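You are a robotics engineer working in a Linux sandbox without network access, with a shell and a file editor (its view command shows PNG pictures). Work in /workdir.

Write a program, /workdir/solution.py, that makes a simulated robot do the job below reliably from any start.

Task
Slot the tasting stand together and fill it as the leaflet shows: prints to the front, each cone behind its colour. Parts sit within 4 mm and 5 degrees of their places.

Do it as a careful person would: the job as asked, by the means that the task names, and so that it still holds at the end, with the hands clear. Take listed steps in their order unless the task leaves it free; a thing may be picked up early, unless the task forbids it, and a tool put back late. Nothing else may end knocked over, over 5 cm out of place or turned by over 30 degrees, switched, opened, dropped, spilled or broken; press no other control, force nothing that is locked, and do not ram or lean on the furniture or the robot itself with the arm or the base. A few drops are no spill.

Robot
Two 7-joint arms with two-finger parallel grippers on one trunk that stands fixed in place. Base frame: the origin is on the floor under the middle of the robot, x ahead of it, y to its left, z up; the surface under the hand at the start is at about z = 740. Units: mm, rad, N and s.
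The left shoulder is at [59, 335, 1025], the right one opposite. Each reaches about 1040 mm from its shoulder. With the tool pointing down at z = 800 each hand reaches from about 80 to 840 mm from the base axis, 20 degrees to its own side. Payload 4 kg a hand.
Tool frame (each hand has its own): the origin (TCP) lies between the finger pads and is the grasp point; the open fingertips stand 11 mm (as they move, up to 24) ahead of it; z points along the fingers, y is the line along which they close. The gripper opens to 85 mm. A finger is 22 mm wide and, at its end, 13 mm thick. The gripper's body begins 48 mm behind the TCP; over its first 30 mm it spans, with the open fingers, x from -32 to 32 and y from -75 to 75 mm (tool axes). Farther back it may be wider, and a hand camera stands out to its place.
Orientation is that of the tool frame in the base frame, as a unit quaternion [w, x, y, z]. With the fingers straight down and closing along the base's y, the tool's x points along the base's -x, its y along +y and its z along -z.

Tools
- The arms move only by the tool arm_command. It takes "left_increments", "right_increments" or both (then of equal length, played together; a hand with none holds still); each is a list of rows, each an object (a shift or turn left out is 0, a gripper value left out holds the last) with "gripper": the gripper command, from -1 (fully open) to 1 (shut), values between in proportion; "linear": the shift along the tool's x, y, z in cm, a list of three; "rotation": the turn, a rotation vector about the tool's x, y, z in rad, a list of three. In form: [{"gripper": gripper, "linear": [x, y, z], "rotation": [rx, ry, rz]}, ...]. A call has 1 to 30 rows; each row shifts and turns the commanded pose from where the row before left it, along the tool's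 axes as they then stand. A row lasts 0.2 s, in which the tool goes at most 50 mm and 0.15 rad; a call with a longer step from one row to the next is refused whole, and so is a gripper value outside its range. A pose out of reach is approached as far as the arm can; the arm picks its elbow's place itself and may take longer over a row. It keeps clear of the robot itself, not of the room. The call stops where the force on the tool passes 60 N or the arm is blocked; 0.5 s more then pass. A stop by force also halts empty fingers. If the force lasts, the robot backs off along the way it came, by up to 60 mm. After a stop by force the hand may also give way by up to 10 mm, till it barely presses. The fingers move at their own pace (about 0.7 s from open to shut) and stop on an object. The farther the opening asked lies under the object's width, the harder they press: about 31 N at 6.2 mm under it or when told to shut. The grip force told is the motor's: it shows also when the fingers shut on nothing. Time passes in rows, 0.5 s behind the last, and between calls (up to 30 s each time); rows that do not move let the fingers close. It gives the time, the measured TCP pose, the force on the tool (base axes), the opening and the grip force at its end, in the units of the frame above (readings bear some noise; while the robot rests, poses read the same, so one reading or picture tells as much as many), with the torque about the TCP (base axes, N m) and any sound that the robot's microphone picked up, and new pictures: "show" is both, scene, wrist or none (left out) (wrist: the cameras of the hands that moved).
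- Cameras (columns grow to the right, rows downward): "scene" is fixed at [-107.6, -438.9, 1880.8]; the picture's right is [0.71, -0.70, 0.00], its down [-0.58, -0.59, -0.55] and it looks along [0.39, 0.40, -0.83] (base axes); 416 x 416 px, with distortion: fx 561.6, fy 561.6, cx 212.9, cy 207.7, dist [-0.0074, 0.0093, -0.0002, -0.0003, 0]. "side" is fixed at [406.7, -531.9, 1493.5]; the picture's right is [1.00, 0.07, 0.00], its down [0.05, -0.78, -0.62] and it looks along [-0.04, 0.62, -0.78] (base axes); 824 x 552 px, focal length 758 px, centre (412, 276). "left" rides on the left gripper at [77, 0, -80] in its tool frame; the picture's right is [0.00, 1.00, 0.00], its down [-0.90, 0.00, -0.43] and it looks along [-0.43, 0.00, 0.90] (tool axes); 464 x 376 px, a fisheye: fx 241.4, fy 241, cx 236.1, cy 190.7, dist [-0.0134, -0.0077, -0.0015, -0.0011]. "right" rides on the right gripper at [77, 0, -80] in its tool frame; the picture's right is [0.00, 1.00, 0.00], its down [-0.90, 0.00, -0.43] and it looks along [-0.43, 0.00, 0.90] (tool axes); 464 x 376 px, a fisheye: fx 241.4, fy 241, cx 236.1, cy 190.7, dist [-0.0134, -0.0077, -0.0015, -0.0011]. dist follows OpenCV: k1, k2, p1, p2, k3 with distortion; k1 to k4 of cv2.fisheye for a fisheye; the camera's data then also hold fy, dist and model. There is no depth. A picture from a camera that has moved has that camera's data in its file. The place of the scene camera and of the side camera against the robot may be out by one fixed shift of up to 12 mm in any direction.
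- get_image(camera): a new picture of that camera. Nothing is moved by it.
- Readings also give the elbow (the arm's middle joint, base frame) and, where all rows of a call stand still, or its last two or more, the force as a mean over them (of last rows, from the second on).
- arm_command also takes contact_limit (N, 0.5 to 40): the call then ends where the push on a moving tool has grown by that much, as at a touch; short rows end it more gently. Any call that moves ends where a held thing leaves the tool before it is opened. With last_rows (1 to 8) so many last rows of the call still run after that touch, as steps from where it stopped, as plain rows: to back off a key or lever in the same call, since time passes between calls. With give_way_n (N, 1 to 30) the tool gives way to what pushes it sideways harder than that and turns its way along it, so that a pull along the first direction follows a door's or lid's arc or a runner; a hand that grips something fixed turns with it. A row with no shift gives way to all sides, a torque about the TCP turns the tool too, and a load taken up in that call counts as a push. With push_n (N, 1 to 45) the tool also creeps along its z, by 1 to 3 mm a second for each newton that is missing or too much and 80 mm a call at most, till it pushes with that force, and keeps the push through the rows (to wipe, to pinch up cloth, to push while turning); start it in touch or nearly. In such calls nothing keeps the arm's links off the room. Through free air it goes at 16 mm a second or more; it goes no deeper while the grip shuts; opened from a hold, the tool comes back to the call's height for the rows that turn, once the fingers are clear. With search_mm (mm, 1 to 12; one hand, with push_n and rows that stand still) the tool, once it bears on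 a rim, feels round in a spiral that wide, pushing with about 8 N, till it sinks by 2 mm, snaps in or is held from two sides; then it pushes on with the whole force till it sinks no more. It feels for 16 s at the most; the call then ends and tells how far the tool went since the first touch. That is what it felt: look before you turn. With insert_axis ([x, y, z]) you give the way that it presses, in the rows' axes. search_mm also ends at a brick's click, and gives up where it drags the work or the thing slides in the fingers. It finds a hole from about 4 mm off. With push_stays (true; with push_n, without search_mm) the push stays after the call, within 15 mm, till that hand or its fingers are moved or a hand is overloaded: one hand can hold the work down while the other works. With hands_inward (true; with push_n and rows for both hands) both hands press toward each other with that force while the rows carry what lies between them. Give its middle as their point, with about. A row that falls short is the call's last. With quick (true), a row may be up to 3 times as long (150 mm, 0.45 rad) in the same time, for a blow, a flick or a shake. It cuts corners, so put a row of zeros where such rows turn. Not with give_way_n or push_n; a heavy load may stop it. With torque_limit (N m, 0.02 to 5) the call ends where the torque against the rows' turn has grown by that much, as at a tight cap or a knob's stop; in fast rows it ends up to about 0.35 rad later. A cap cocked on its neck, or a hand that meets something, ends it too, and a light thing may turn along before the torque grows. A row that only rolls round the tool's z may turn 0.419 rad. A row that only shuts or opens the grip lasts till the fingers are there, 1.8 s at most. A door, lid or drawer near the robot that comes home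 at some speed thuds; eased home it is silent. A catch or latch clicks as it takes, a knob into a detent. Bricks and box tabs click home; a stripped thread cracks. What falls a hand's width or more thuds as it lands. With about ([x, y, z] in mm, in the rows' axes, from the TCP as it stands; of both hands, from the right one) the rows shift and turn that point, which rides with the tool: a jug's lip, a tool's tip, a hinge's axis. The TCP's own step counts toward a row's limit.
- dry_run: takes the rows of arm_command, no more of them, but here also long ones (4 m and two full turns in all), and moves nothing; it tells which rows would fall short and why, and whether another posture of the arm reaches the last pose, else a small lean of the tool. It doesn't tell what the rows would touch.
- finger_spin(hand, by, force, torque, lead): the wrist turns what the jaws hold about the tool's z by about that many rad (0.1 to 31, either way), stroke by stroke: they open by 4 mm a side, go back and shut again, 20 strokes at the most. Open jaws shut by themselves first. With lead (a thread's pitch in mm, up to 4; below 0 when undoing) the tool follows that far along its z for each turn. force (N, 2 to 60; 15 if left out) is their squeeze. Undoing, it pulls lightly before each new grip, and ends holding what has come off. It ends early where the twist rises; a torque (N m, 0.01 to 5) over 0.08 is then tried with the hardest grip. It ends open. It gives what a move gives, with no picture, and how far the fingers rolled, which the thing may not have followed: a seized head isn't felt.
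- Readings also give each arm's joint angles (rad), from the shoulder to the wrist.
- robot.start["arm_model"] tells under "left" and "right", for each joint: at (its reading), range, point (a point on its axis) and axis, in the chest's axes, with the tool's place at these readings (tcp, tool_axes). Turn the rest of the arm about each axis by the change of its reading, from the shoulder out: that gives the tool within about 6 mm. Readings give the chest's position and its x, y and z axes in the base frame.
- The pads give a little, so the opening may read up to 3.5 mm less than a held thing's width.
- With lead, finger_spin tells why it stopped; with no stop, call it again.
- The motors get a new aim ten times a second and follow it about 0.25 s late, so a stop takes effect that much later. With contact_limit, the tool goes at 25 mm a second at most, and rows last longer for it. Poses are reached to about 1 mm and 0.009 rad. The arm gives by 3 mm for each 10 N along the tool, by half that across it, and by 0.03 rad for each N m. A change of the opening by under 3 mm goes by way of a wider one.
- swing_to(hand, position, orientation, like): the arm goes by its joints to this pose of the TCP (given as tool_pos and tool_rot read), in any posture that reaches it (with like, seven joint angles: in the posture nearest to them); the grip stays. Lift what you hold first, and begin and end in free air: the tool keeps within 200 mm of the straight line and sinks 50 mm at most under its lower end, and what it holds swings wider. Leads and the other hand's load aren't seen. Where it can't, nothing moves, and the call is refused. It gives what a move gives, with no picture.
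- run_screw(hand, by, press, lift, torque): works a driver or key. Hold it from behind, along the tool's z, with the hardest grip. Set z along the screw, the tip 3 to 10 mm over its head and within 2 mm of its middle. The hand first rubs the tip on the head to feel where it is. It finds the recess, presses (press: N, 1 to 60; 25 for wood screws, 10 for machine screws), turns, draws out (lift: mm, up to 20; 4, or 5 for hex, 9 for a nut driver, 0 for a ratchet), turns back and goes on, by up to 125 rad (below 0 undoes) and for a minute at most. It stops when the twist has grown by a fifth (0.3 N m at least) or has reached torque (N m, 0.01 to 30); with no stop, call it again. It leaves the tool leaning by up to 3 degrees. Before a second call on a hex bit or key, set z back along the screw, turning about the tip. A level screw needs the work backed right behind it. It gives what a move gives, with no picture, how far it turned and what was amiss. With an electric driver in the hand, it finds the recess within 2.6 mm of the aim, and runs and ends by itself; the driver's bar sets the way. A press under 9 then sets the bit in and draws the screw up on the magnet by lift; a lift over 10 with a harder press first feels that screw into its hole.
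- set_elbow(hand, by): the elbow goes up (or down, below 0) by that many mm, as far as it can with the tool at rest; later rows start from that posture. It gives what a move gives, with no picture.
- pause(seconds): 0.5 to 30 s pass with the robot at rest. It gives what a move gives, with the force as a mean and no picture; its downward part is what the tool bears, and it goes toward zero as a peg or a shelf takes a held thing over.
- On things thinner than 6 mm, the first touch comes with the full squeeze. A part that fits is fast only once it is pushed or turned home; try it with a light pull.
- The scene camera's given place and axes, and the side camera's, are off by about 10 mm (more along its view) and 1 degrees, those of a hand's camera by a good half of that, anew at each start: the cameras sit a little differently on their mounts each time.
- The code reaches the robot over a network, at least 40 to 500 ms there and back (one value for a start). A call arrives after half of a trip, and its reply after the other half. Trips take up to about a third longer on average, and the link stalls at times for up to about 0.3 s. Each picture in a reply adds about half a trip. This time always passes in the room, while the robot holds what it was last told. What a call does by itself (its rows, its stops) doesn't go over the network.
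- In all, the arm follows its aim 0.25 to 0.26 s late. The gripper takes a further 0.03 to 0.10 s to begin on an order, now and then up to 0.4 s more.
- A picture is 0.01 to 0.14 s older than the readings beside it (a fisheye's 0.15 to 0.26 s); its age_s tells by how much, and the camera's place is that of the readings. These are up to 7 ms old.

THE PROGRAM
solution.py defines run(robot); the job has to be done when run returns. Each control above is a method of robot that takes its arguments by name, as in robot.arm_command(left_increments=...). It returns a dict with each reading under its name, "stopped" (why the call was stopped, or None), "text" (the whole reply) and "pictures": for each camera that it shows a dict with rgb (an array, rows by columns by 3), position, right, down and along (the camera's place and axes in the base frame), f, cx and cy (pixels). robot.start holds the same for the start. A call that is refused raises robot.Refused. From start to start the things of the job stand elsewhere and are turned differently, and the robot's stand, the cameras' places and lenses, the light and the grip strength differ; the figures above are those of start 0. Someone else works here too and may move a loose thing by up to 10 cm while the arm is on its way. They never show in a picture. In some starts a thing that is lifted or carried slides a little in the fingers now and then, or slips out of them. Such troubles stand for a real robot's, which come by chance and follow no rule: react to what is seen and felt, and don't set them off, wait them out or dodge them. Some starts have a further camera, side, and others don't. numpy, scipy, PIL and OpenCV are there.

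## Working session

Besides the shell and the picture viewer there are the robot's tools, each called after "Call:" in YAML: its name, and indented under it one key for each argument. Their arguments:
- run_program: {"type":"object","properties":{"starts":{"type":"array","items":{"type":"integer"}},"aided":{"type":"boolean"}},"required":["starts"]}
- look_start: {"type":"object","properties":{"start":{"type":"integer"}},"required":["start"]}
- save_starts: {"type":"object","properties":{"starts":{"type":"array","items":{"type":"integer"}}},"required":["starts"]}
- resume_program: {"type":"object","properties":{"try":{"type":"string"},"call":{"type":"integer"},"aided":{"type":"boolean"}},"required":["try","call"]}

Start 0 reads:
time_s: 0.0
left_tool_pos: [490.7, 233.0, 992.4]
left_tool_rot: [0.0, -0.001, 1.0, -0.001]
left_force: [0.0, -0.1, 0.4]
left_torque: [0.01, 0.0, -0.01]
left_grip_width: 85.0
left_grasp_force: 0.1
left_joint angles: [-0.23, 0.445, -0.665, 1.571, 0.284, 1.225, 2.656]
left_elbow: [231.1, 373.9, 1407.2]
right_tool_pos: [512.0, -183.2, 1001.9]
right_tool_rot: [0.001, 0.0, 1.0, 0.0]
right_force: [0.4, 0.7, 0.2]
right_torque: [-0.04, 0.0, 0.02]
right_grip_width: 85.3
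right_grasp_force: 0.1
right_joint angles: [-0.18, 0.559, -0.82, 1.431, 0.41, 1.328, 2.48]
right_elbow: [277.2, -376.0, 1385.2]
chest position: [0.0, 0.0, 1024.8]
chest axes: [[1.0, 0.0004, 0.0], [-0.0004, 1.0, 0.0], [0.0, 0.0, 1.0]]
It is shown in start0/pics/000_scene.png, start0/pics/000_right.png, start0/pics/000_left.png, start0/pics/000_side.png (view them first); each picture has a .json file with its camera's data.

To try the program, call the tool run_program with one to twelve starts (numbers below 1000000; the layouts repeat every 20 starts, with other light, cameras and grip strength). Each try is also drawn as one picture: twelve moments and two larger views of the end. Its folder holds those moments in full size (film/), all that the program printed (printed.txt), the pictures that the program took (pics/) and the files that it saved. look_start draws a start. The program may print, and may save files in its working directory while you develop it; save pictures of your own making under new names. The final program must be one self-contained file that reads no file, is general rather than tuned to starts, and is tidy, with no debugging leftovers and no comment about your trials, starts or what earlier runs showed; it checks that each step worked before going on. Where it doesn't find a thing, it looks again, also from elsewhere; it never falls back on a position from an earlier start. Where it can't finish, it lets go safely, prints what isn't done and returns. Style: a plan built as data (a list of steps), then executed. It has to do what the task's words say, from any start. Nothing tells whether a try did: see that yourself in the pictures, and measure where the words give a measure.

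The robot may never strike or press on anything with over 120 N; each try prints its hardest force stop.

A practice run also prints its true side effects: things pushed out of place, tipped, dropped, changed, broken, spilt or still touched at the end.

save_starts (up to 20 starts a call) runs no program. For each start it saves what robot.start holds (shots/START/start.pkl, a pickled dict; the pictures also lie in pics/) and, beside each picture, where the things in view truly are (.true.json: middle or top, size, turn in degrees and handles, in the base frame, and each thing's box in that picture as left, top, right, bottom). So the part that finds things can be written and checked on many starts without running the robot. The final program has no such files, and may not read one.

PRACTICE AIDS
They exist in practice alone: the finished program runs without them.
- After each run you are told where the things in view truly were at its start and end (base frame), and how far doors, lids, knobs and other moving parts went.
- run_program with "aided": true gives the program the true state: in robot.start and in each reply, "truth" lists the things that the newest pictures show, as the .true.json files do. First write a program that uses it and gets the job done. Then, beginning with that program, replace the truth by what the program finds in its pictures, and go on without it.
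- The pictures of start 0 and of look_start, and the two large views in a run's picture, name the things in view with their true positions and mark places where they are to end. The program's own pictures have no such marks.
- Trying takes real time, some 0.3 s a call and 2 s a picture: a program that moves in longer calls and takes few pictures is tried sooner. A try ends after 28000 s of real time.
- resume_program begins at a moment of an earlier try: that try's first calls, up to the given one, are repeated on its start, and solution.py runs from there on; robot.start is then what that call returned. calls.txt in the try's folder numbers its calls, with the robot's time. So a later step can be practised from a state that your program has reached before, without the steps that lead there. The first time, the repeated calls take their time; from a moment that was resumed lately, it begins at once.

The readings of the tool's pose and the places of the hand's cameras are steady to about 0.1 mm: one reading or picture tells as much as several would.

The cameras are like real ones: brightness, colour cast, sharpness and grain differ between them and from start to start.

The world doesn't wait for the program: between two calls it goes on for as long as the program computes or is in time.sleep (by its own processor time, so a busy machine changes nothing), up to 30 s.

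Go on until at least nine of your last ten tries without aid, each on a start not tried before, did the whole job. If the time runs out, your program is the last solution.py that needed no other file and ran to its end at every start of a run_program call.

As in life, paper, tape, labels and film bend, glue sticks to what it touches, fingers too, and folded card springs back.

```bash
cd /workdir; ls -laR . | head -60; cat start0/pics/*.json; nproc; python3 -V; pip list 2>/dev/null
```

```text
.:
total 16
drwxr-xr-x  4 agent agent 4096 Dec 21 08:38 .
drwxr-xr-x 22 root  root  4096 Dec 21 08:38 ..
drwxr-xr-x  2 agent agent 4096 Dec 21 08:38 pics
drwxr-xr-x  3 agent agent 4096 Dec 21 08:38 start0

./pics:
total 8
drwxr-xr-x 2 agent agent 4096 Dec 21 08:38 .
drwxr-xr-x 4 agent agent 4096 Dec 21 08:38 ..

./start0:
total 12
drwxr-xr-x 3 agent agent 4096 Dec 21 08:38 .
drwxr-xr-x 4 agent agent 4096 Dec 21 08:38 ..
drwxr-xr-x 2 agent agent 4096 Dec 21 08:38 pics

./start0/pics:
total 1384
drwxr-xr-x 2 agent agent   4096 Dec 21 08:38 .
drwxr-xr-x 3 agent agent   4096 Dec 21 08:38 ..
-rw-r--r-- 1 agent agent    271 Jan  1  1970 000_left.json
-rw-r--r-- 1 agent agent 266182 Jan  1  1970 000_left.png
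-rw-r--r-- 1 agent agent    274 Jan  1  1970 000_right.json
-rw-r--r-- 1 agent agent 264346 Jan  1  1970 000_right.png
-rw-r--r-- 1 agent agent    276 Jan  1  1970 000_scene.json
-rw-r--r-- 1 agent agent 270645 Jan  1  1970 000_scene.png
-rw-r--r-- 1 agent agent    195 Jan  1  1970 000_side.json
-rw-r--r-- 1 agent agent 584324 Jan  1  1970 000_side.png
{"position": [413.8, 232.8, 1071.7], "right": [-0.0016, 1.0, 0.0007], "down": [0.9024, 0.0011, 0.4311], "along": [0.431, 0.0013, -0.9024], "f": 241.4, "cx": 236.1, "cy": 190.7, "fy": 241.0, "dist": [-0.0134, -0.0077, -0.0015, -0.0011], "model": "fisheye", "age_s": 0.191}{"position": [435.0, -182.8, 1082.5], "right": [-0.0009, 1.0, 0.0027], "down": [0.9021, -0.0004, 0.4316], "along": [0.4316, 0.0029, -0.9021], "f": 241.4, "cx": 236.1, "cy": 190.7, "fy": 241.0, "dist": [-0.0134, -0.0077, -0.0015, -0.0011], "model": "fisheye", "age_s": 0.197}{"position": [-107.6, -438.9, 1880.8], "right": [0.7122, -0.702, 0.0], "down": [-0.5841, -0.5926, -0.5547], "along": [0.3894, 0.3951, -0.832], "f": 561.6, "cx": 212.9, "cy": 207.7, "fy": 561.6, "dist": [-0.0074, 0.0093, -0.0002, -0.0003, 0], "model": "radial", "age_s": 0.079}{"position": [406.7, -531.9, 1493.5], "right": [0.9976, 0.0692, 0.0], "down": [0.0541, -0.7807, -0.6225], "along": [-0.0431, 0.621, -0.7826], "f": 758.3, "cx": 412.0, "cy": 276.0, "age_s": 0.091}2
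Python 3.13.15
```

View /workdir/start0/pics/000_scene.png

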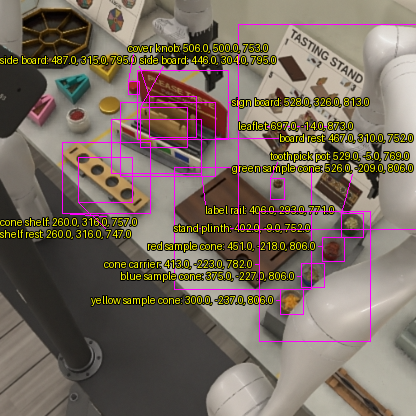

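View /workdir/start0/pics/000_side.png

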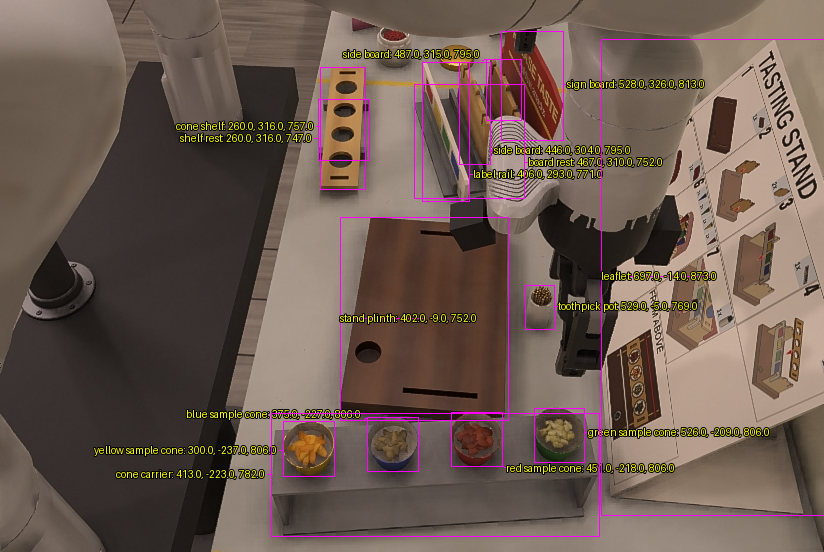

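View /workdir/start0/pics/000_left.png

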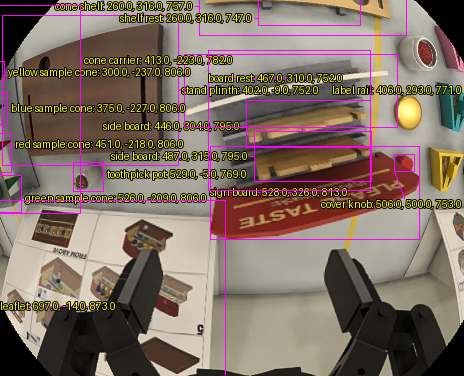

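View /workdir/start0/pics/000_right.png

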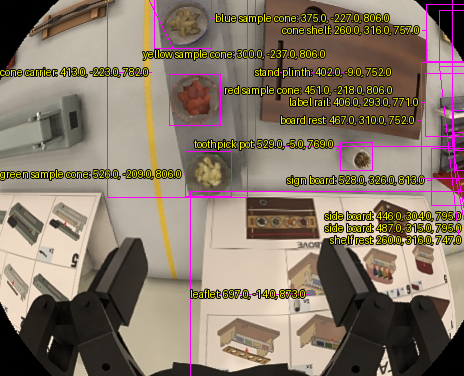

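Call:
save_starts:
  starts: [0,1,2,3,4,5,6,7,8,9,10,11,12,13,14,15,16,17,18,19]

```text
shots/0: start.pkl, pics/000_scene.true.json, pics/000_right.true.json, pics/000_left.true.json, pics/000_side.true.json
shots/1: start.pkl, pics/000_scene.true.json, pics/000_right.true.json, pics/000_left.true.json, pics/000_side.true.json
shots/2: start.pkl, pics/000_scene.true.json, pics/000_right.true.json, pics/000_left.true.json, pics/000_side.true.json
shots/3: start.pkl, pics/000_scene.true.json, pics/000_right.true.json, pics/000_left.true.json, pics/000_side.true.json
shots/4: start.pkl, pics/000_scene.true.json, pics/000_right.true.json, pics/000_left.true.json, pics/000_side.true.json
shots/5: start.pkl, pics/000_scene.true.json, pics/000_right.true.json, pics/000_left.true.json, pics/000_side.true.json
shots/6: start.pkl, pics/000_scene.true.json, pics/000_right.true.json, pics/000_left.true.json, pics/000_side.true.json
shots/7: start.pkl, pics/000_scene.true.json, pics/000_right.true.json, pics/000_left.true.json, pics/000_side.true.json
shots/8: start.pkl, pics/000_scene.true.json, pics/000_right.true.json, pics/000_left.true.json, pics/000_side.true.json
shots/9: start.pkl, pics/000_scene.true.json, pics/000_right.true.json, pics/000_left.true.json, pics/000_side.true.json
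shots/10: start.pkl, pics/000_scene.true.json, pics/000_right.true.json, pics/000_left.true.json, pics/000_side.true.json
shots/11: start.pkl, pics/000_scene.true.json, pics/000_right.true.json, pics/000_left.true.json, pics/000_side.true.json
shots/12: start.pkl, pics/000_scene.true.json, pics/000_right.true.json, pics/000_left.true.json, pics/000_side.true.json
shots/13: start.pkl, pics/000_scene.true.json, pics/000_right.true.json, pics/000_left.true.json, pics/000_side.true.json
shots/14: start.pkl, pics/000_scene.true.json, pics/000_right.true.json, pics/000_left.true.json, pics/000_side.true.json
shots/15: start.pkl, pics/000_scene.true.json, pics/000_right.true.json, pics/000_left.true.json, pics/000_side.true.json
shots/16: start.pkl, pics/000_scene.true.json, pics/000_right.true.json, pics/000_left.true.json, pics/000_side.true.json
shots/17: start.pkl, pics/000_scene.true.json, pics/000_right.true.json, pics/000_left.true.json, pics/000_side.true.json
shots/18: start.pkl, pics/000_scene.true.json, pics/000_right.true.json, pics/000_left.true.json, pics/000_side.true.json
shots/19: start.pkl, pics/000_scene.true.json, pics/000_right.true.json, pics/000_left.true.json, pics/000_side.true.json
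```

```bash
cd /workdir; ls shots shots/0 shots/0/pics; cat shots/0/pics/*side*.true.json; python3 -c "
import numpy, scipy, cv2, PIL; print(numpy.__version__, scipy.__version__, cv2.__version__, PIL.__version__)"; free -g
```

```text
shots:
0
1
10
11
12
13
14
15
16
17
18
19
2
3
4
5
6
7
8
9

shots/0:
pics
start.pkl

shots/0/pics:
000_left.json
000_left.png
000_left.true.json
000_right.json
000_right.png
000_right.true.json
000_scene.json
000_scene.png
000_scene.true.json
000_side.json
000_side.png
000_side.true.json
{"time_s": 0.0, "things": [{"name": "stand plinth", "centre": [402.0, -9.0, 752.0], "size": [270.0, 177.0, 24.0], "yaw": -92.0, "tilt": 0, "foot_top_z": [740.0, 764.0], "box": [340, 217, 508, 420]}, {"name": "side board", "centre": [446.0, 304.0, 795.0], "size": [132.0, 6.0, 99.0], "yaw": -75.0, "tilt": 0, "foot_top_z": [746.0, 845.0], "box": [459, 62, 490, 164]}, {"name": "side board", "centre": [487.0, 315.0, 795.0], "size": [132.0, 6.0, 99.0], "yaw": -75.0, "tilt": 0, "foot_top_z": [746.0, 845.0], "box": [486, 59, 521, 120]}, {"name": "label rail", "centre": [406.0, 293.0, 771.0], "size": [262.0, 6.0, 50.0], "yaw": -75.0, "tilt": 0, "foot_top_z": [746.0, 796.0], "box": [422, 62, 469, 201]}, {"name": "sign board", "centre": [528.0, 326.0, 813.0], "size": [262.0, 6.0, 134.0], "yaw": -75.0, "tilt": 0, "foot_top_z": [746.0, 880.0], "box": [501, 31, 563, 140]}, {"name": "cone shelf", "centre": [260.0, 316.0, 757.0], "size": [262.0, 52.0, 6.0], "yaw": -86.0, "tilt": 0, "foot_top_z": [754.0, 760.0], "box": [320, 67, 365, 189]}, {"name": "red sample cone", "centre": [451.0, -218.0, 806.0], "size": [46.0, 46.0, 100.0], "yaw": -83.0, "tilt": 0, "foot_top_z": [756.0, 856.0], "box": [451, 412, 502, 466]}, {"name": "yellow sample cone", "centre": [300.0, -237.0, 806.0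], "size": [46.0, 46.0, 100.0], "yaw": -83.0, "tilt": 0, "foot_top_z": [756.0, 856.0], "box": [283, 421, 334, 476]}, {"name": "green sample cone", "centre": [526.0, -209.0, 806.0], "size": [46.0, 46.0, 100.0], "yaw": -83.0, "tilt": 0, "foot_top_z": [756.0, 856.0], "box": [534, 408, 584, 462]}, {"name": "blue sample cone", "centre": [375.0, -227.0, 806.0], "size": [46.0, 46.0, 100.0], "yaw": -83.0, "tilt": 0, "foot_top_z": [756.0, 856.0], "box": [367, 417, 418, 471]}, {"name": "toothpick pot", "centre": [529.0, -5.0, 769.0], "size": [28.0, 28.0, 58.0], "yaw": -116.0, "tilt": 0, "foot_top_z": [740.0, 798.0], "box": [525, 285, 554, 329]}, {"name": "cone carrier", "centre": [413.0, -223.0, 782.0], "size": [80.0, 300.0, 85.0], "yaw": -83.0, "tilt": 0, "foot_top_z": [740.0, 825.0], "box": [271, 413, 599, 536]}, {"name": "board rest", "centre": [467.0, 310.0, 752.0], "size": [200.0, 170.0, 24.0], "yaw": -75.0, "tilt": 0, "foot_top_z": [740.0, 764.0], "box": [414, 84, 524, 198]}, {"name": "leaflet", "centre": [697.0, -14.0, 873.0], "size": [420.0, 193.0, 265.0], "yaw": -92.0, "tilt": 0, "foot_top_z": [740.0, 1005.0], "box": [601, 39, 824, 515]}, {"name": "shelf rest", "centre": [260.0, 316.0, 747.0], "size": [118.0, 68.0, 14.0], "yaw": -86.0, "tilt": 0, "foot_top_z": [740.0, 754.0], "box": [318, 99, 369, 160]}, {"name": "cover knob", "centre": [506.0, 500.0, 753.0], "size": [30.0, 30.0, 26.0], "yaw": 90.0, "tilt": 0, "foot_top_z": [740.0, 766.0]}]}2.3.5 1.16.1 4.12.0 12.3.0
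               total        used        free      shared  buff/cache   available
Mem:               3           0           3           0           0           3
Swap:              0           0           0
```

```bash
cd /workdir; cat > show_truth.py <<'E'
import json,glob,pickle,sys
import numpy as np
def truth(s):
    T={}
    for f in sorted(glob.glob(f'shots/{s}/pics/*.true.json')):
        for t in json.load(open(f))['things']:
            k=(t['name'],tuple(t['centre']))
            T[k]=t
    return list(T.values())
if __name__=='__main__':
  for s in range(20):
    st=pickle.load(open(f'shots/{s}/start.pkl','rb'))
    print('==',s,list(st['pictures']),np.round(st['left_tool_pos']),np.round(st['right_tool_pos']))
    print('; '.join(f"{t['name'].replace(' sample cone','').replace('stand ','')} {[int(v) for v in t['centre']]} {int(t['yaw'])}" for t in sorted(truth(s),key=lambda t:t['name']) if t['name'] in ('stand plinth','board rest','cone shelf','cone carrier','toothpick pot','leaflet')))
E
python3 show_truth.py; python3 -c "
import pickle
st=pickle.load(open('shots/0/start.pkl','rb'))
for k,v in st.items():
    if k!='pictures': print(k,str(v)[:1800])
print({k:v for k,v in st['pictures']['left'].items() if k!='rgb'})
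"
```

```text
== 0 ['scene', 'right', 'left', 'side'] [491. 233. 992.] [ 512. -183. 1002.]
board rest [467, 310, 752] -75; cone carrier [413, -223, 782] -83; cone shelf [260, 316, 757] -86; leaflet [697, -14, 873] -92; plinth [402, -9, 752] -92; toothpick pot [529, -5, 769] -116
== 1 ['scene', 'right', 'left', 'side'] [ 500.  213. 1009.] [ 431. -160. 1097.]
board rest [560, 328, 752] -83; cone carrier [506, -276, 782] -96; cone shelf [377, 233, 757] -102; plinth [550, -31, 752] -84; toothpick pot [404, -19, 769] 77
== 2 ['scene', 'right', 'left', 'side'] [ 491.  232. 1055.] [ 511. -185. 1035.]
board rest [437, 309, 752] -101; cone carrier [402, -253, 782] -94; cone shelf [256, 296, 757] -89; leaflet [679, -125, 873] -86; plinth [403, -38, 752] -88; toothpick pot [274, -112, 769] 26
== 3 ['scene', 'right', 'left', 'side'] [ 434.  152. 1060.] [ 500. -213. 1033.]
board rest [592, 262, 752] -83; cone carrier [559, -303, 782] -98; cone shelf [429, 227, 757] -87; leaflet [835, -142, 873] -92; plinth [580, -62, 752] -86; toothpick pot [391, -54, 769] -167
== 4 ['scene', 'right', 'left', 'side'] [511. 184. 998.] [ 461. -288. 1094.]
board rest [503, 261, 752] -92; cone carrier [430, -313, 782] -93; cone shelf [321, 263, 757] -81; leaflet [742, -43, 873] -88; plinth [502, -74, 752] -98; toothpick pot [323, -132, 769] 104
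== 5 ['scene', 'right', 'left', 'side'] [ 504.  202. 1016.] [ 423. -180. 1076.]
board rest [537, 291, 752] -82; cone carrier [530, -274, 782] -96; cone shelf [370, 212, 757] -101; plinth [580, -11, 752] -88; toothpick pot [432, -51, 769] 36
== 6 ['scene', 'right', 'left', 'side'] [504. 203. 989.] [ 507. -195.  996.]
board rest [470, 369, 752] -79; cone carrier [410, -192, 782] -91; cone shelf [302, 333, 757] -81; leaflet [685, -51, 873] -88; plinth [405, 36, 752] -96; toothpick pot [354, -287, 769] -110
== 7 ['scene', 'right', 'left', 'side'] [ 486.  243. 1043.] [ 437. -144. 1079.]
board rest [524, 359, 752] -98; cone carrier [423, -226, 782] -85; cone shelf [315, 297, 757] -99; leaflet [738, 4, 873] -92; plinth [516, 12, 752] -92; toothpick pot [307, -3, 769] -169
== 8 ['scene', 'right', 'left', 'side'] [ 509.  190. 1035.] [ 505. -201. 1023.]
board rest [473, 296, 752] -75; cone carrier [401, -235, 782] -90; cone shelf [275, 291, 757] -80; leaflet [695, -20, 873] -90; plinth [401, -36, 752] -90; toothpick pot [453, -327, 769] -130
== 9 ['scene', 'right', 'left', 'side'] [ 520.  157. 1018.] [ 496. -221. 1014.]
board rest [527, 282, 752] -80; cone carrier [426, -206, 782] -98; cone shelf [314, 298, 757] -83; leaflet [747, 13, 873] -89; plinth [477, 5, 752] -15; toothpick pot [432, -358, 769] 11
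== 10 ['scene', 'right', 'left', 'side'] [ 539.   74. 1025.] [ 498. -369. 1047.]
board rest [499, 192, 752] -104; cone carrier [447, -366, 782] -83; cone shelf [322, 119, 757] -96; leaflet [744, -107, 873] -92; plinth [524, -116, 752] -88; toothpick pot [349, -165, 769] 141
== 11 ['scene', 'right', 'left', 'side'] [ 540.   59. 1068.] [ 502. -364. 1015.]
cone carrier [401, -285, 782] -90; cone shelf [271, 249, 757] -86; leaflet [695, -70, 873] -90; plinth [414, -80, 752] 146; toothpick pot [399, -414, 769] -33
== 12 ['scene', 'right', 'left', 'side'] [514. 176. 991.] [ 560. -400. 1024.]
board rest [508, 197, 752] -87; cone carrier [449, -347, 782] -88; cone shelf [361, 198, 757] -97; plinth [519, -110, 752] -86; toothpick pot [385, -100, 769] -21
== 13 ['scene', 'right', 'left', 'side'] [ 484.  248. 1061.] [ 490. -235.  990.]
board rest [583, 300, 752] -88; cone carrier [504, -279, 782] -84; cone shelf [368, 283, 757] -83; plinth [553, -5, 752] -90; toothpick pot [353, 22, 769] 137
== 14 ['scene', 'right', 'left', 'side'] [ 410.  209. 1094.] [ 513. -180.  992.]
board rest [473, 279, 752] -101; cone carrier [428, -256, 782] -79; cone shelf [270, 205, 757] -96; leaflet [695, -20, 873] -90; plinth [450, -17, 752] -93; toothpick pot [287, 8, 769] -93
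== 15 ['scene', 'right', 'left', 'side'] [ 472.  270. 1081.] [ 514. -176.  997.]
board rest [440, 277, 752] -91; cone carrier [407, -236, 782] -77; cone shelf [300, 295, 757] -86; leaflet [701, -23, 873] -91; plinth [463, -10, 752] -88; toothpick pot [310, 0, 769] 57
== 16 ['scene', 'right', 'left', 'side'] [ 324.  557. 1069.] [ 496. -224. 1059.]
cone carrier [587, -245, 782] -90; cone shelf [473, 292, 757] -89; plinth [594, -20, 752] -32; toothpick pot [445, -342, 769] -176
== 17 ['scene', 'right', 'left', 'side'] [ 481.  253. 1021.] [ 440. -134. 1044.]
board rest [439, 289, 752] -93; cone carrier [375, -241, 782] -107; cone shelf [259, 257, 757] -97; leaflet [676, -28, 873] -89; plinth [458, -7, 752] -89; toothpick pot [328, 75, 769] -49
== 18 ['scene', 'right', 'left', 'side'] [ 493.  229. 1044.] [ 451.  -90. 1075.]
board rest [477, 347, 752] -98; cone carrier [373, -197, 782] -94; cone shelf [296, 331, 757] -105; leaflet [694, -3, 873] -90; plinth [458, 31, 752] 81; toothpick pot [240, 34, 769] 78
== 19 ['scene', 'right', 'left', 'side'] [ 426.  174. 1098.] [ 487. -242. 1063.]
board rest [555, 323, 752] -90; cone carrier [485, -269, 782] -92; cone shelf [362, 299, 757] -95; plinth [538, -20, 752] -90; toothpick pot [653, -192, 769] -179
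stopped None
text time_s: 0.0
left_tool_pos: [490.7, 233.0, 992.4]
left_tool_rot: [0.0, -0.001, 1.0, -0.001]
left_force: [0.0, -0.1, 0.4]
left_torque: [0.01, 0.0, -0.01]
left_grip_width: 85.0
left_grasp_force: 0.1
left_joint angles: [-0.23, 0.445, -0.665, 1.571, 0.284, 1.225, 2.656]
left_elbow: [231.1, 373.9, 1407.2]
right_tool_pos: [512.0, -183.2, 1001.9]
right_tool_rot: [0.001, 0.0, 1.0, 0.0]
right_force: [0.4, 0.7, 0.2]
right_torque: [-0.04, 0.0, 0.02]
right_grip_width: 85.3
right_grasp_force: 0.1
right_joint angles: [-0.18, 0.559, -0.82, 1.431, 0.41, 1.328, 2.48]
right_elbow: [277.2, -376.0, 1385.2]
chest position: [0.0, 0.0, 1024.8]
chest axes: [[1.0, 0.0004, 0.0], [-0.0004, 1.0, 0.0], [0.0, 0.0, 1.0]]
time_s 0.0
left_tool_pos [490.7, 233.0, 992.4]
left_tool_rot [0.0, -0.001, 1.0, -0.001]
left_force [0.0, -0.1, 0.4]
left_torque [0.01, 0.0, -0.01]
left_grip_width 85.0
left_grasp_force 0.1
left_joint angles [-0.23, 0.445, -0.665, 1.571, 0.284, 1.225, 2.656]
left_elbow [231.1, 373.9, 1407.2]
right_tool_pos [512.0, -183.2, 1001.9]
right_tool_rot [0.001, 0.0, 1.0, 0.0]
right_force [0.4, 0.7, 0.2]
right_torque [-0.04, 0.0, 0.02]
right_grip_width 85.3
right_grasp_force 0.1
right_joint angles [-0.18, 0.559, -0.82, 1.431, 0.41, 1.328, 2.48]
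right_elbow [277.2, -376.0, 1385.2]
chest position [0.0, 0.0, 1024.8]
chest axes [[1.0, 0.0004, 0.0], [-0.0004, 1.0, 0.0], [0.0, 0.0, 1.0]]
arm_model {'left': {'at': [-0.23021, 0.44506, -0.66497, 1.56992, 0.28519, 1.22487, 2.65604], 'range': [[-3.05433, 3.05433], [-2.19911, 2.19911], [-3.05433, 3.05433], [0.03491, 2.53073], [-3.05433, 3.05433], [-2.04204, 2.04204], [-3.05433, 3.05433]], 'point': [[60.0, 330.0, -128.4], [58.8, 335.2, 0.0], [145.5, 362.1, 189.9], [231.4, 377.1, 381.5], [402.6, 280.0, 312.7], [490.8, 233.4, 276.9], [490.8, 233.0, 109.4]], 'axis': [[0.0, 0.0, -1.0], [-0.2282, 0.9736, 0.0], [0.4192, 0.0982, 0.9026], [0.3626, 0.8933, -0.2656], [0.8327, -0.4386, -0.3381], [0.4657, 0.8849, -0.0009], [0.0005, -0.0013, -1.0]], 'slides': [False, False, False, False, False, False, False], 'tcp': [490.8, 232.8, -32.6], 'tool_axes': [[-1.0, -0.001, -0.0005], [-0.001, 1.0, -0.0013], [0.0005, -0.0013, -1.0]]}, 'right': {'at': [-0.18029, 0.55816, -0.82083, 1.43117, 0.41068, 1.32785, 2.47924], 'range': [[-3.05433, 3.05433], [-2.19911, 2.19911], [-3.05433, 3.05433], [0.03491, 2.53073], [-3.05433, 3.05433], [-2.04204, 2.04204], [-3.05433, 3.05433]], 'point': [[60.0, -330.0, -128.4], [59.0, -335.3, 0.0], [167.5, -361.5, 178.4], [274.0, -376.5, 359.4], [430.5, -247.2, 311.9], [511.5, -183.8, 286.6], [511.6, -183.5, 119.1]], 'axis': [[0.0, 0.0, 1.0], [0.1794, 0.9838, 0.0], [-0.521, 0.095, -0.8482], [-0.4883, 0.7819, 0.3875], [-0.7658, -0.5969, 0.2394], [-0.6148, 0.7887, 0.0], [-0.001, -0.0007, 1.0]], 'slides': [False, False, False, False, False, False, False], 'tcp': [511.7, -183.4, -22.9], 'tool_axes': [[-1.0, 0.0002, -0.001], [0.0002, 1.0, 0.0008], [0.001, 0.0007, -1.0]]}}
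{'position': array([ 413.8,  232.8, 1071.7]), 'right': array([-1.6e-03,  1.0e+00,  7.0e-04]), 'down': array([0.9024, 0.0011, 0.4311]), 'along': array([ 0.431 ,  0.0013, -0.9024]), 'f': 241.4, 'cx': 236.1, 'cy': 190.7, 'fy': 241.0, 'dist': array([-0.0134, -0.0077, -0.0015, -0.0011]), 'model': 'fisheye', 'age_s': 0.191}
```

```bash
cd /workdir; python3 -c "
import cv2,numpy as np
im=cv2.imread('shots/0/pics/000_side.png'); cv2.imwrite('v.png',cv2.resize(im,None,fx=2,fy=2,interpolation=cv2.INTER_CUBIC))
ims=[cv2.imread(f'shots/{s}/pics/000_scene.png') for s in range(12)]
print([i.shape for i in ims])
cv2.imwrite('v2.png',np.vstack([np.hstack(ims[i*4:i*4+4]) for i in range(3)]))
"
```

```text
[(416, 416, 3), (416, 416, 3), (416, 416, 3), (416, 416, 3), (416, 416, 3), (416, 416, 3), (416, 416, 3), (416, 416, 3), (416, 416, 3), (416, 416, 3), (416, 416, 3), (416, 416, 3)]
```

View /workdir/v.png

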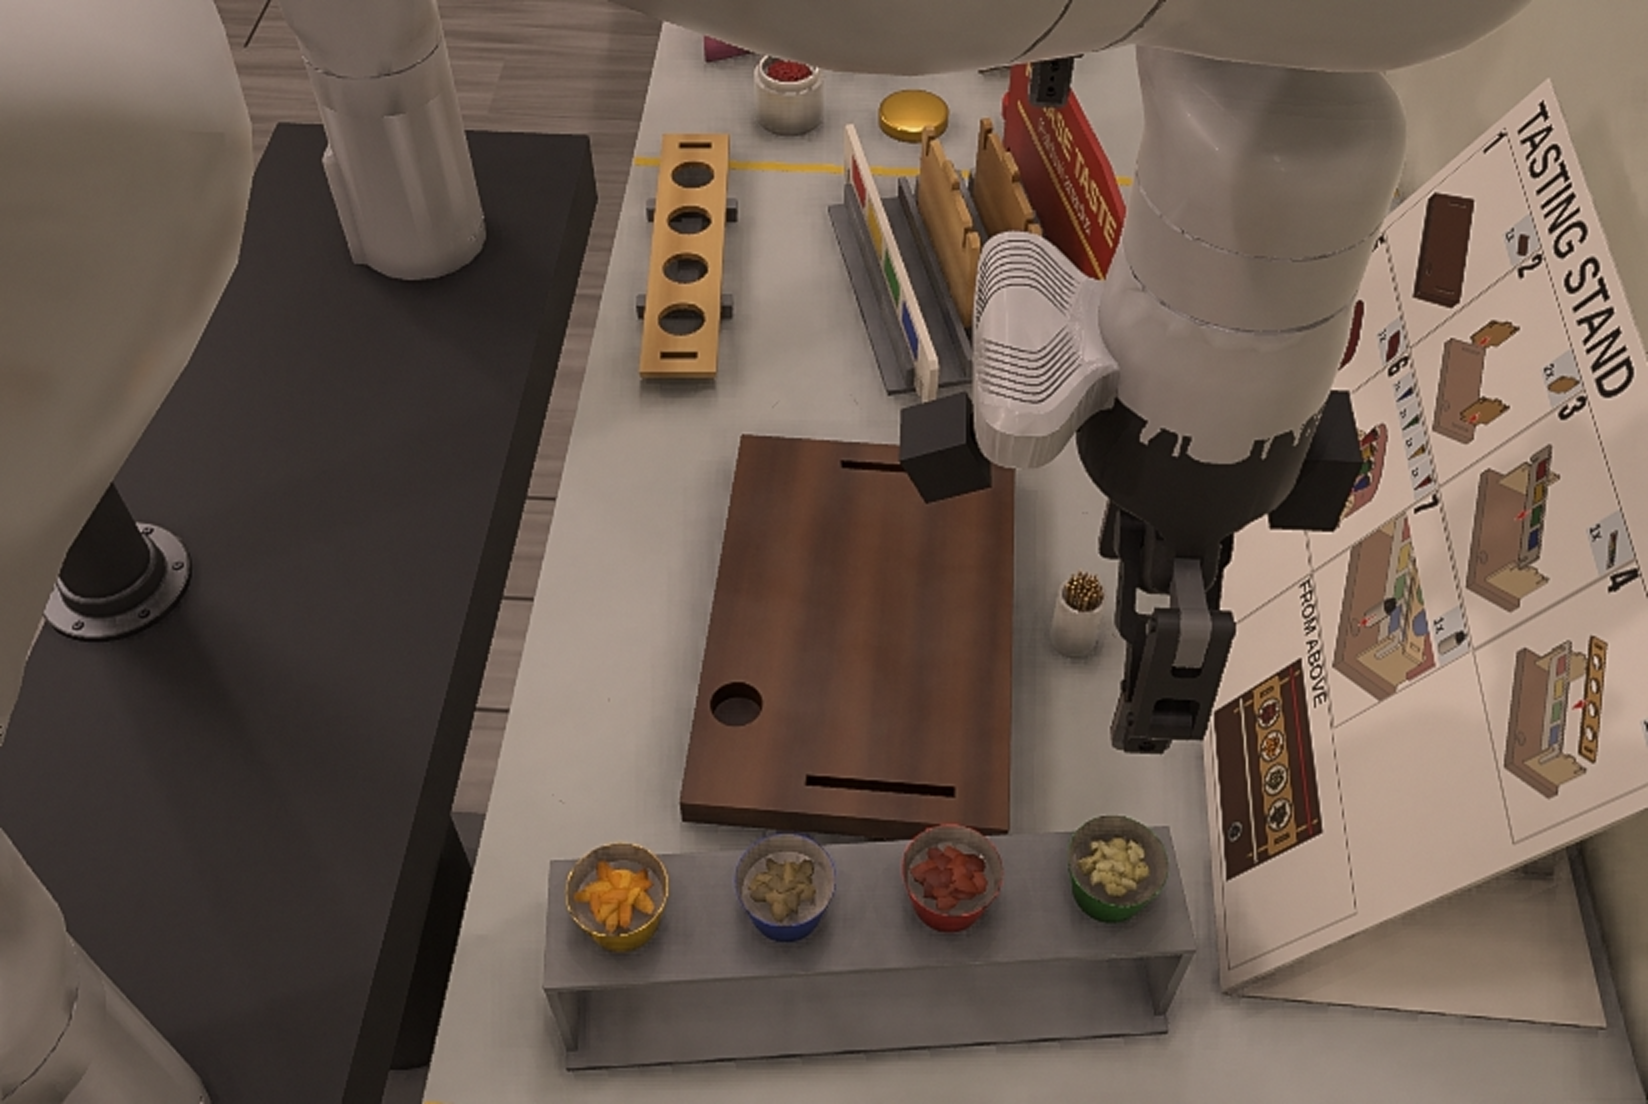

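View /workdir/v2.png

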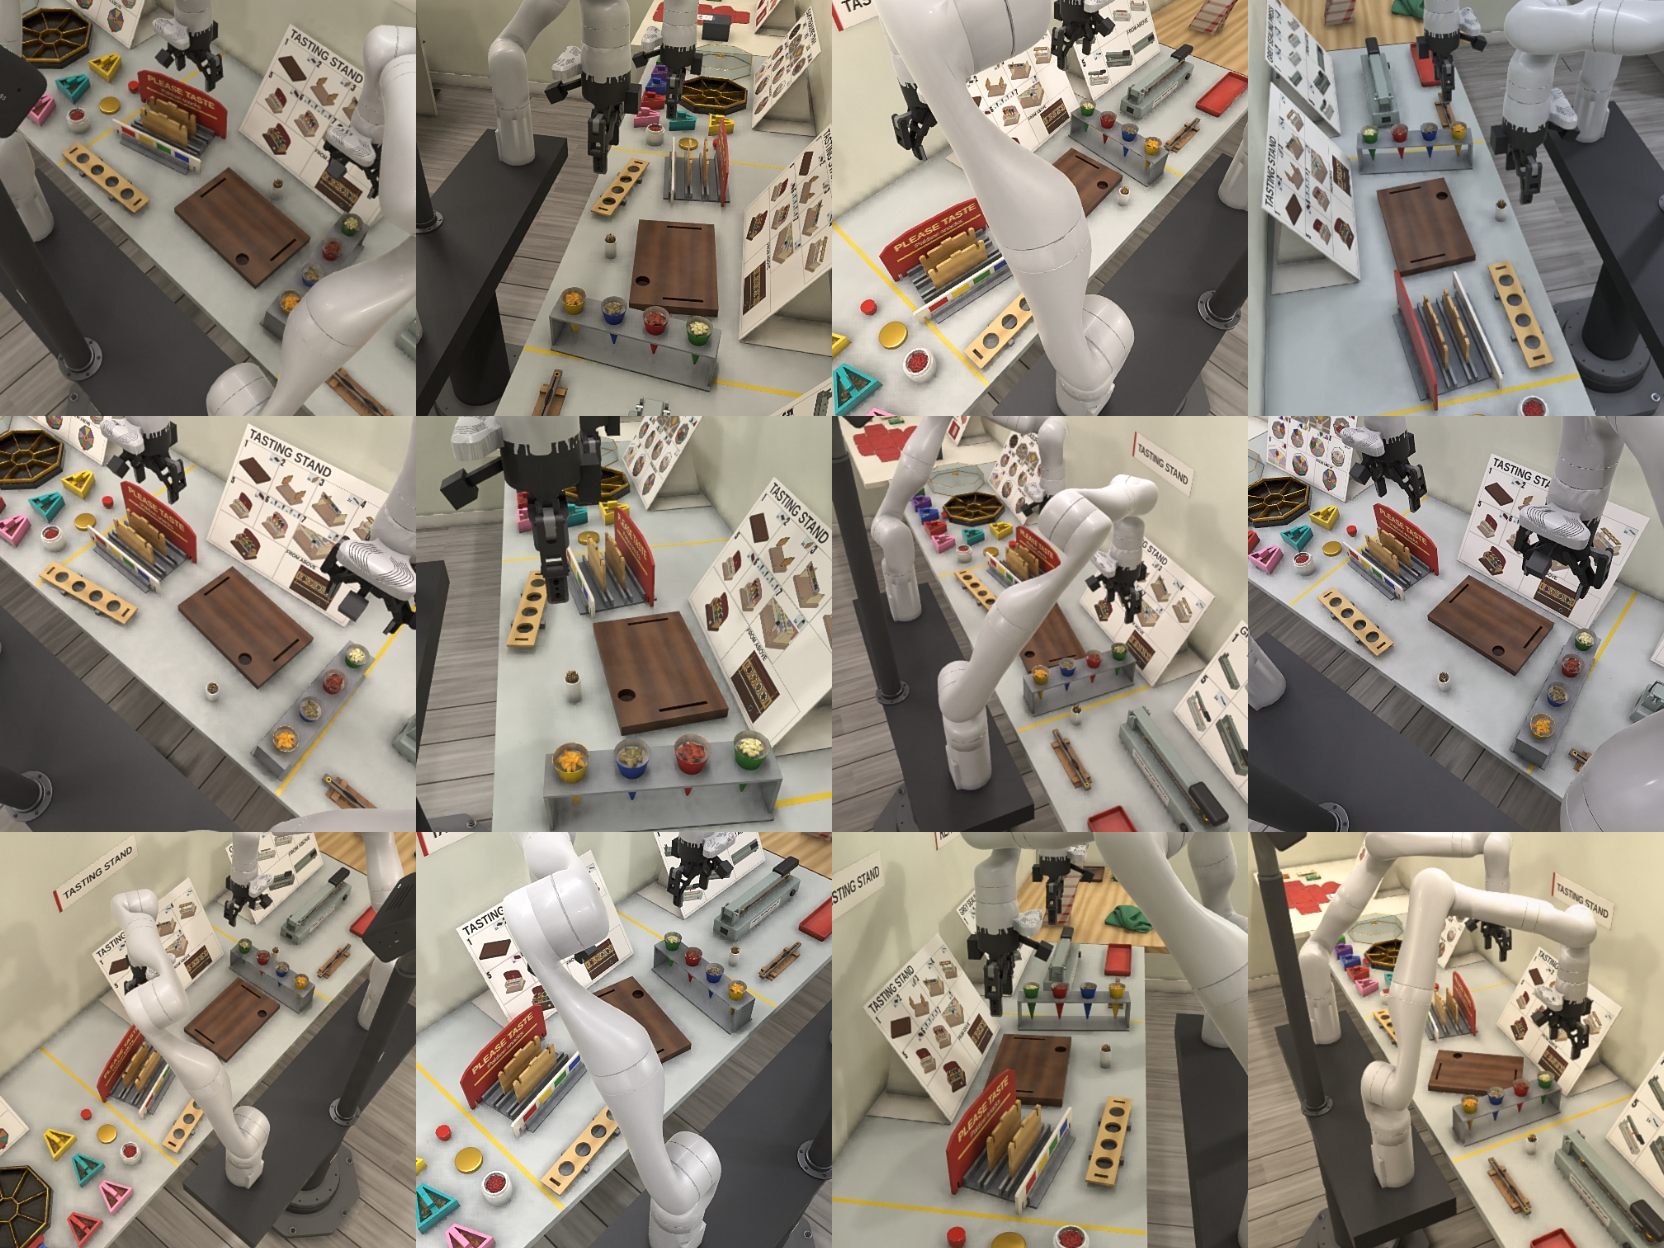

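Call:
look_start:
  start: 11

```text
time_s: 0.0
left_tool_pos: [540.1, 59.4, 1068.5]
left_tool_rot: [0.0, 0.0, 1.0, 0.0]
left_force: [-0.1, -0.2, 0.3]
left_torque: [0.02, 0.0, -0.02]
left_grip_width: 85.2
left_grasp_force: 0.1
left_joint angles: [0.335, 0.63, -0.396, 0.944, 0.229, 1.604, 2.489]
left_elbow: [293.8, 255.5, 1362.9]
right_tool_pos: [501.9, -364.0, 1014.6]
right_tool_rot: [0.001, -0.001, 1.0, 0.0]
right_force: [-0.1, 0.1, 0.1]
right_torque: [0.01, -0.02, 0.01]
right_grip_width: 85.1
right_grasp_force: 0.0
right_joint angles: [0.639, 0.51, 1.131, 1.56, -0.468, 1.37, -2.602]
right_elbow: [234.9, -213.3, 1388.1]
chest position: [-0.2, 0.2, 1024.6]
chest axes: [[1.0, 0.0004, 0.0], [-0.0004, 1.0, 0.0], [0.0, 0.0, 1.0]]
pictures: runs/002_start11/pics/000_scene.png, runs/002_start11/pics/000_right.png, runs/002_start11/pics/000_left.png, runs/002_start11/pics/000_side.png
```

```bash
cd /workdir; cat > solution.py <<'E'
import numpy as np, pickle, time
from scipy.spatial.transform import Rotation as Rot
def qR(q): return Rot.from_quat([q[1],q[2],q[3],q[0]]).as_matrix()
def run(robot):
    print([m for m in dir(robot) if not m.startswith('_')])
    print(robot.start['truth'])
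    r=robot.get_image(camera='left')
    print(r.keys(), r['text'])
    r=robot.dry_run(left_increments=[{"linear":[0,0,10],"rotation":[0,0,1.5]}])
    print(r)
    r=robot.dry_run(left_increments=[{"linear":[-50,0,10],"rotation":[0,0,-1.5]}])
    print(r)
    r=robot.arm_command(left_increments=[{"linear":[0,0,-2],"rotation":[0,0,0.1]}], show='wrist')
    print({k:v for k,v in r.items() if k not in('pictures','truth')})
    import os; print(os.getcwd(), os.listdir('.'))
E
```

```text
(no output)
```

Call:
run_program:
  starts: [0]
  aided: true

```text
start 0: the program ran to its end; ended at 3 s after 4 calls; force stops 0; side effects: none; picture: runs/003_start0/film.png
truly, at the start (base frame, mm): stand plinth middle [402.0, -9.0, 752.0], turned -92.0 degrees; side board middle [446.0, 304.0, 795.0], turned -75.0 degrees; side board middle [487.0, 315.0, 795.0], turned -75.0 degrees; label rail middle [406.0, 293.0, 771.0], turned -75.0 degrees; sign board middle [528.0, 326.0, 813.0], turned -75.0 degrees; cone shelf middle [260.0, 316.0, 757.0], turned -86.0 degrees; red sample cone middle [451.0, -218.0, 806.0], turned -83.0 degrees; yellow sample cone middle [300.0, -237.0, 806.0], turned -83.0 degrees; green sample cone middle [526.0, -209.0, 806.0], turned -83.0 degrees; blue sample cone middle [375.0, -227.0, 806.0], turned -83.0 degrees; toothpick pot middle [529.0, -5.0, 769.0], turned -116.0 degrees; cone carrier middle [413.0, -223.0, 782.0], turned -83.0 degrees; board rest middle [467.0, 310.0, 752.0], turned -75.0 degrees; leaflet middle [697.0, -14.0, 873.0], turned -92.0 degrees; shelf rest middle [260.0, 316.0, 747.0], turned -86.0 degrees; cover knob middle [506.0, 500.0, 753.0], turned 90.0 degrees
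truly, at the end (base frame, mm): stand plinth middle [402.0, -9.0, 752.0], turned -92.0 degrees; side board middle [446.0, 304.0, 795.0], turned -75.0 degrees; side board middle [487.0, 315.0, 795.0], turned -75.0 degrees; label rail middle [406.0, 293.0, 771.0], turned -75.0 degrees; sign board middle [528.0, 326.0, 813.0], turned -75.0 degrees; cone shelf middle [260.0, 316.0, 757.0], turned -86.0 degrees; red sample cone middle [451.0, -218.0, 806.0], turned -83.0 degrees; yellow sample cone middle [300.0, -237.0, 806.0], turned -83.0 degrees; green sample cone middle [526.0, -209.0, 806.0], turned -83.0 degrees; blue sample cone middle [375.0, -227.0, 806.0], turned -83.0 degrees; toothpick pot middle [529.0, -5.0, 769.0], turned -116.0 degrees; cone carrier middle [413.0, -223.0, 782.0], turned -83.0 degrees; board rest middle [467.0, 310.0, 752.0], turned -75.0 degrees; leaflet middle [697.0, -14.0, 873.0], turned -92.0 degrees; shelf rest middle [260.0, 316.0, 747.0], turned -86.0 degrees; cover knob middle [506.0, 500.0, 753.0], turned 90.0 degrees
8.0, 58.0], 'yaw': -116.0, 'tilt': 0, 'foot_top_z': [740.0, 798.0]}, {'name': 'cone carrier', 'centre': [413.0, -223.0, 782.0], 'size': [80.0, 300.0, 85.0], 'yaw': -83.0, 'tilt': 0, 'foot_top_z': [740.0, 825.0]}, {'name': 'board rest', 'centre': [467.0, 310.0, 752.0], 'size': [200.0, 170.0, 24.0], 'yaw': -75.0, 'tilt': 0, 'foot_top_z': [740.0, 764.0]}, {'name': 'leaflet', 'centre': [697.0, -14.0, 873.0], 'size': [420.0, 193.0, 265.0], 'yaw': -92.0, 'tilt': 0, 'foot_top_z': [740.0, 1005.0]}, {'name': 'shelf rest', 'centre': [260.0, 316.0, 747.0], 'size': [118.0, 68.0, 14.0], 'yaw': -86.0, 'tilt': 0, 'foot_top_z': [740.0, 754.0]}, {'name': 'cover knob', 'centre': [506.0, 500.0, 753.0], 'size': [30.0, 30.0, 26.0], 'yaw':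 90.0, 'tilt': 0, 'foot_top_z': [740.0, 766.0]}], 'pictures': {}}
{'stopped': None, 'text': "time_s: 2.3\nleft_tool_pos: [491.1, 233.1, 1011.5]\nleft_tool_rot: [0.001, 0.051, 0.999, -0.001]\nleft_force: [0.1, -0.5, 0.0]\nleft_torque: [0.03, 0.01, -0.02]\nleft_grip_width: 85.0\nleft_grasp_force: 0.1\nleft_joint angles: [-0.251, 0.435, -0.698, 1.527, 0.284, 1.281, 2.761]\nleft_elbow: [225.6, 381.7, 1410.4]\nright_tool_pos: [512.0, -183.2, 1001.8]\nright_tool_rot: [0.001, 0.0, 1.0, 0.0]\nright_force: [0.1, 0.8, 0.5]\nright_torque: [-0.04, 0.0, -0.02]\nright_grip_width: 85.3\nright_grasp_force: 0.0\nright_joint angles: [-0.18, 0.559, -0.82, 1.431, 0.41, 1.328, 2.48]\nright_elbow: [277.2, -376.0, 1385.2]\nleft joints allow a turn about the tool's z of: [1.047, -6.283]\nchest position: [0.0, 0.0, 1024.8]\nchest axes: [[1.0, 0.0, 0.0], [0.0, 1.0, 0.0], [0.0, 0.0, 1.0]]", 'time_s': 2.3, 'left_tool_pos': [491.1, 233.1, 1011.5], 'left_tool_rot': [0.001, 0.051, 0.999, -0.001], 'left_force': [0.1, -0.5, 0.0], 'left_torque': [0.03, 0.01, -0.02], 'left_grip_width': 85.0, 'left_grasp_force': 0.1, 'left_joint angles': [-0.251, 0.435, -0.698, 1.527, 0.284, 1.281, 2.761], 'left_elbow': [225.6, 381.7, 1410.4], 'right_tool_pos': [512.0, -183.2, 1001.8], 'right_tool_rot': [0.001, 0.0, 1.0, 0.0], 'right_force': [0.1, 0.8, 0.5], 'right_torque': [-0.04, 0.0, -0.02], 'right_grip_width': 85.3, 'right_grasp_force': 0.0, 'right_joint angles': [-0.18, 0.559, -0.82, 1.431, 0.41, 1.328, 2.48], 'right_elbow': [277.2, -376.0, 1385.2], "left joints allow a turn about the tool's z of": [1.047, -6.283], 'chest position': [0.0, 0.0, 1024.8], 'chest axes': [[1.0, 0.0, 0.0], [0.0, 1.0, 0.0], [0.0, 0.0, 1.0]]}
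/workdir/runs/003_start0 ['.link', 'solution.py', 'printed.txt', 'pics']
```

```bash
cd /workdir; cut -c1-700 runs/003_start0/printed.txt | head -40; python3 -c "
import cv2,numpy as np
p='runs/002_start11/pics/000_'
a=cv2.imread(p+'side.png');b=cv2.resize(cv2.imread(p+'scene.png'),(552,552))
cv2.imwrite('v.png',np.hstack([a,b]))"
```

```text
['Refused', 'start']
[{'name': 'stand plinth', 'centre': [402.0, -9.0, 752.0], 'size': [270.0, 177.0, 24.0], 'yaw': -92.0, 'tilt': 0, 'foot_top_z': [740.0, 764.0]}, {'name': 'side board', 'centre': [446.0, 304.0, 795.0], 'size': [132.0, 6.0, 99.0], 'yaw': -75.0, 'tilt': 0, 'foot_top_z': [746.0, 845.0]}, {'name': 'side board', 'centre': [487.0, 315.0, 795.0], 'size': [132.0, 6.0, 99.0], 'yaw': -75.0, 'tilt': 0, 'foot_top_z': [746.0, 845.0]}, {'name': 'label rail', 'centre': [406.0, 293.0, 771.0], 'size': [262.0, 6.0, 50.0], 'yaw': -75.0, 'tilt': 0, 'foot_top_z': [746.0, 796.0]}, {'name': 'sign board', 'centre': [528.0, 326.0, 813.0], 'size': [262.0, 6.0, 134.0], 'yaw': -75.0, 'tilt': 0, 'foot_top_z': [746.0, 880.
dict_keys(['stopped', 'text', 'taken', 'truth', 'pictures']) taken
{'stopped': None, 'text': 'left hand would fall short: row 1 (row 1: joint 6, 7 at its end (1 is at the shoulder); short by 12.0 mm and 0.192 rad; another posture of the arm reaches the last pose)', 'left hand would fall short': 'row 1 (row 1: joint 6, 7 at its end (1 is at the shoulder); short by 12.0 mm and 0.192 rad; another posture of the arm reaches the last pose)', 'truth': [{'name': 'stand plinth', 'centre': [402.0, -9.0, 752.0], 'size': [270.0, 177.0, 24.0], 'yaw': -92.0, 'tilt': 0, 'foot_top_z': [740.0, 764.0]}, {'name': 'side board', 'centre': [446.0, 304.0, 795.0], 'size': [132.0, 6.0, 99.0], 'yaw': -75.0, 'tilt': 0, 'foot_top_z': [746.0, 845.0]},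 {'name': 'side board', 'centre': 
{'stopped': None, 'text': 'left hand would fall short: row 1 (row 1: joint 4 at its end (1 is at the shoulder); short by 242.0 mm and 0.698 rad; no clear posture reaches the last pose from here)', 'left hand would fall short': 'row 1 (row 1: joint 4 at its end (1 is at the shoulder); short by 242.0 mm and 0.698 rad; no clear posture reaches the last pose from here)', 'truth': [{'name': 'stand plinth', 'centre': [402.0, -9.0, 752.0], 'size': [270.0, 177.0, 24.0], 'yaw': -92.0, 'tilt': 0, 'foot_top_z': [740.0, 764.0]}, {'name': 'side board', 'centre': [446.0, 304.0, 795.0], 'size': [132.0, 6.0, 99.0], 'yaw': -75.0, 'tilt': 0, 'foot_top_z': [746.0, 845.0]}, {'name': 'side board', 'centre': [487
{'stopped': None, 'text': "time_s: 2.3\nleft_tool_pos: [491.1, 233.1, 1011.5]\nleft_tool_rot: [0.001, 0.051, 0.999, -0.001]\nleft_force: [0.1, -0.5, 0.0]\nleft_torque: [0.03, 0.01, -0.02]\nleft_grip_width: 85.0\nleft_grasp_force: 0.1\nleft_joint angles: [-0.251, 0.435, -0.698, 1.527, 0.284, 1.281, 2.761]\nleft_elbow: [225.6, 381.7, 1410.4]\nright_tool_pos: [512.0, -183.2, 1001.8]\nright_tool_rot: [0.001, 0.0, 1.0, 0.0]\nright_force: [0.1, 0.8, 0.5]\nright_torque: [-0.04, 0.0, -0.02]\nright_grip_width: 85.3\nright_grasp_force: 0.0\nright_joint angles: [-0.18, 0.559, -0.82, 1.431, 0.41, 1.328, 2.48]\nright_elbow: [277.2, -376.0, 1385.2]\nleft joints allow a turn about the tool's z of: [1.047, 
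/workdir/runs/003_start0 ['.link', 'solution.py', 'printed.txt', 'pics']
```

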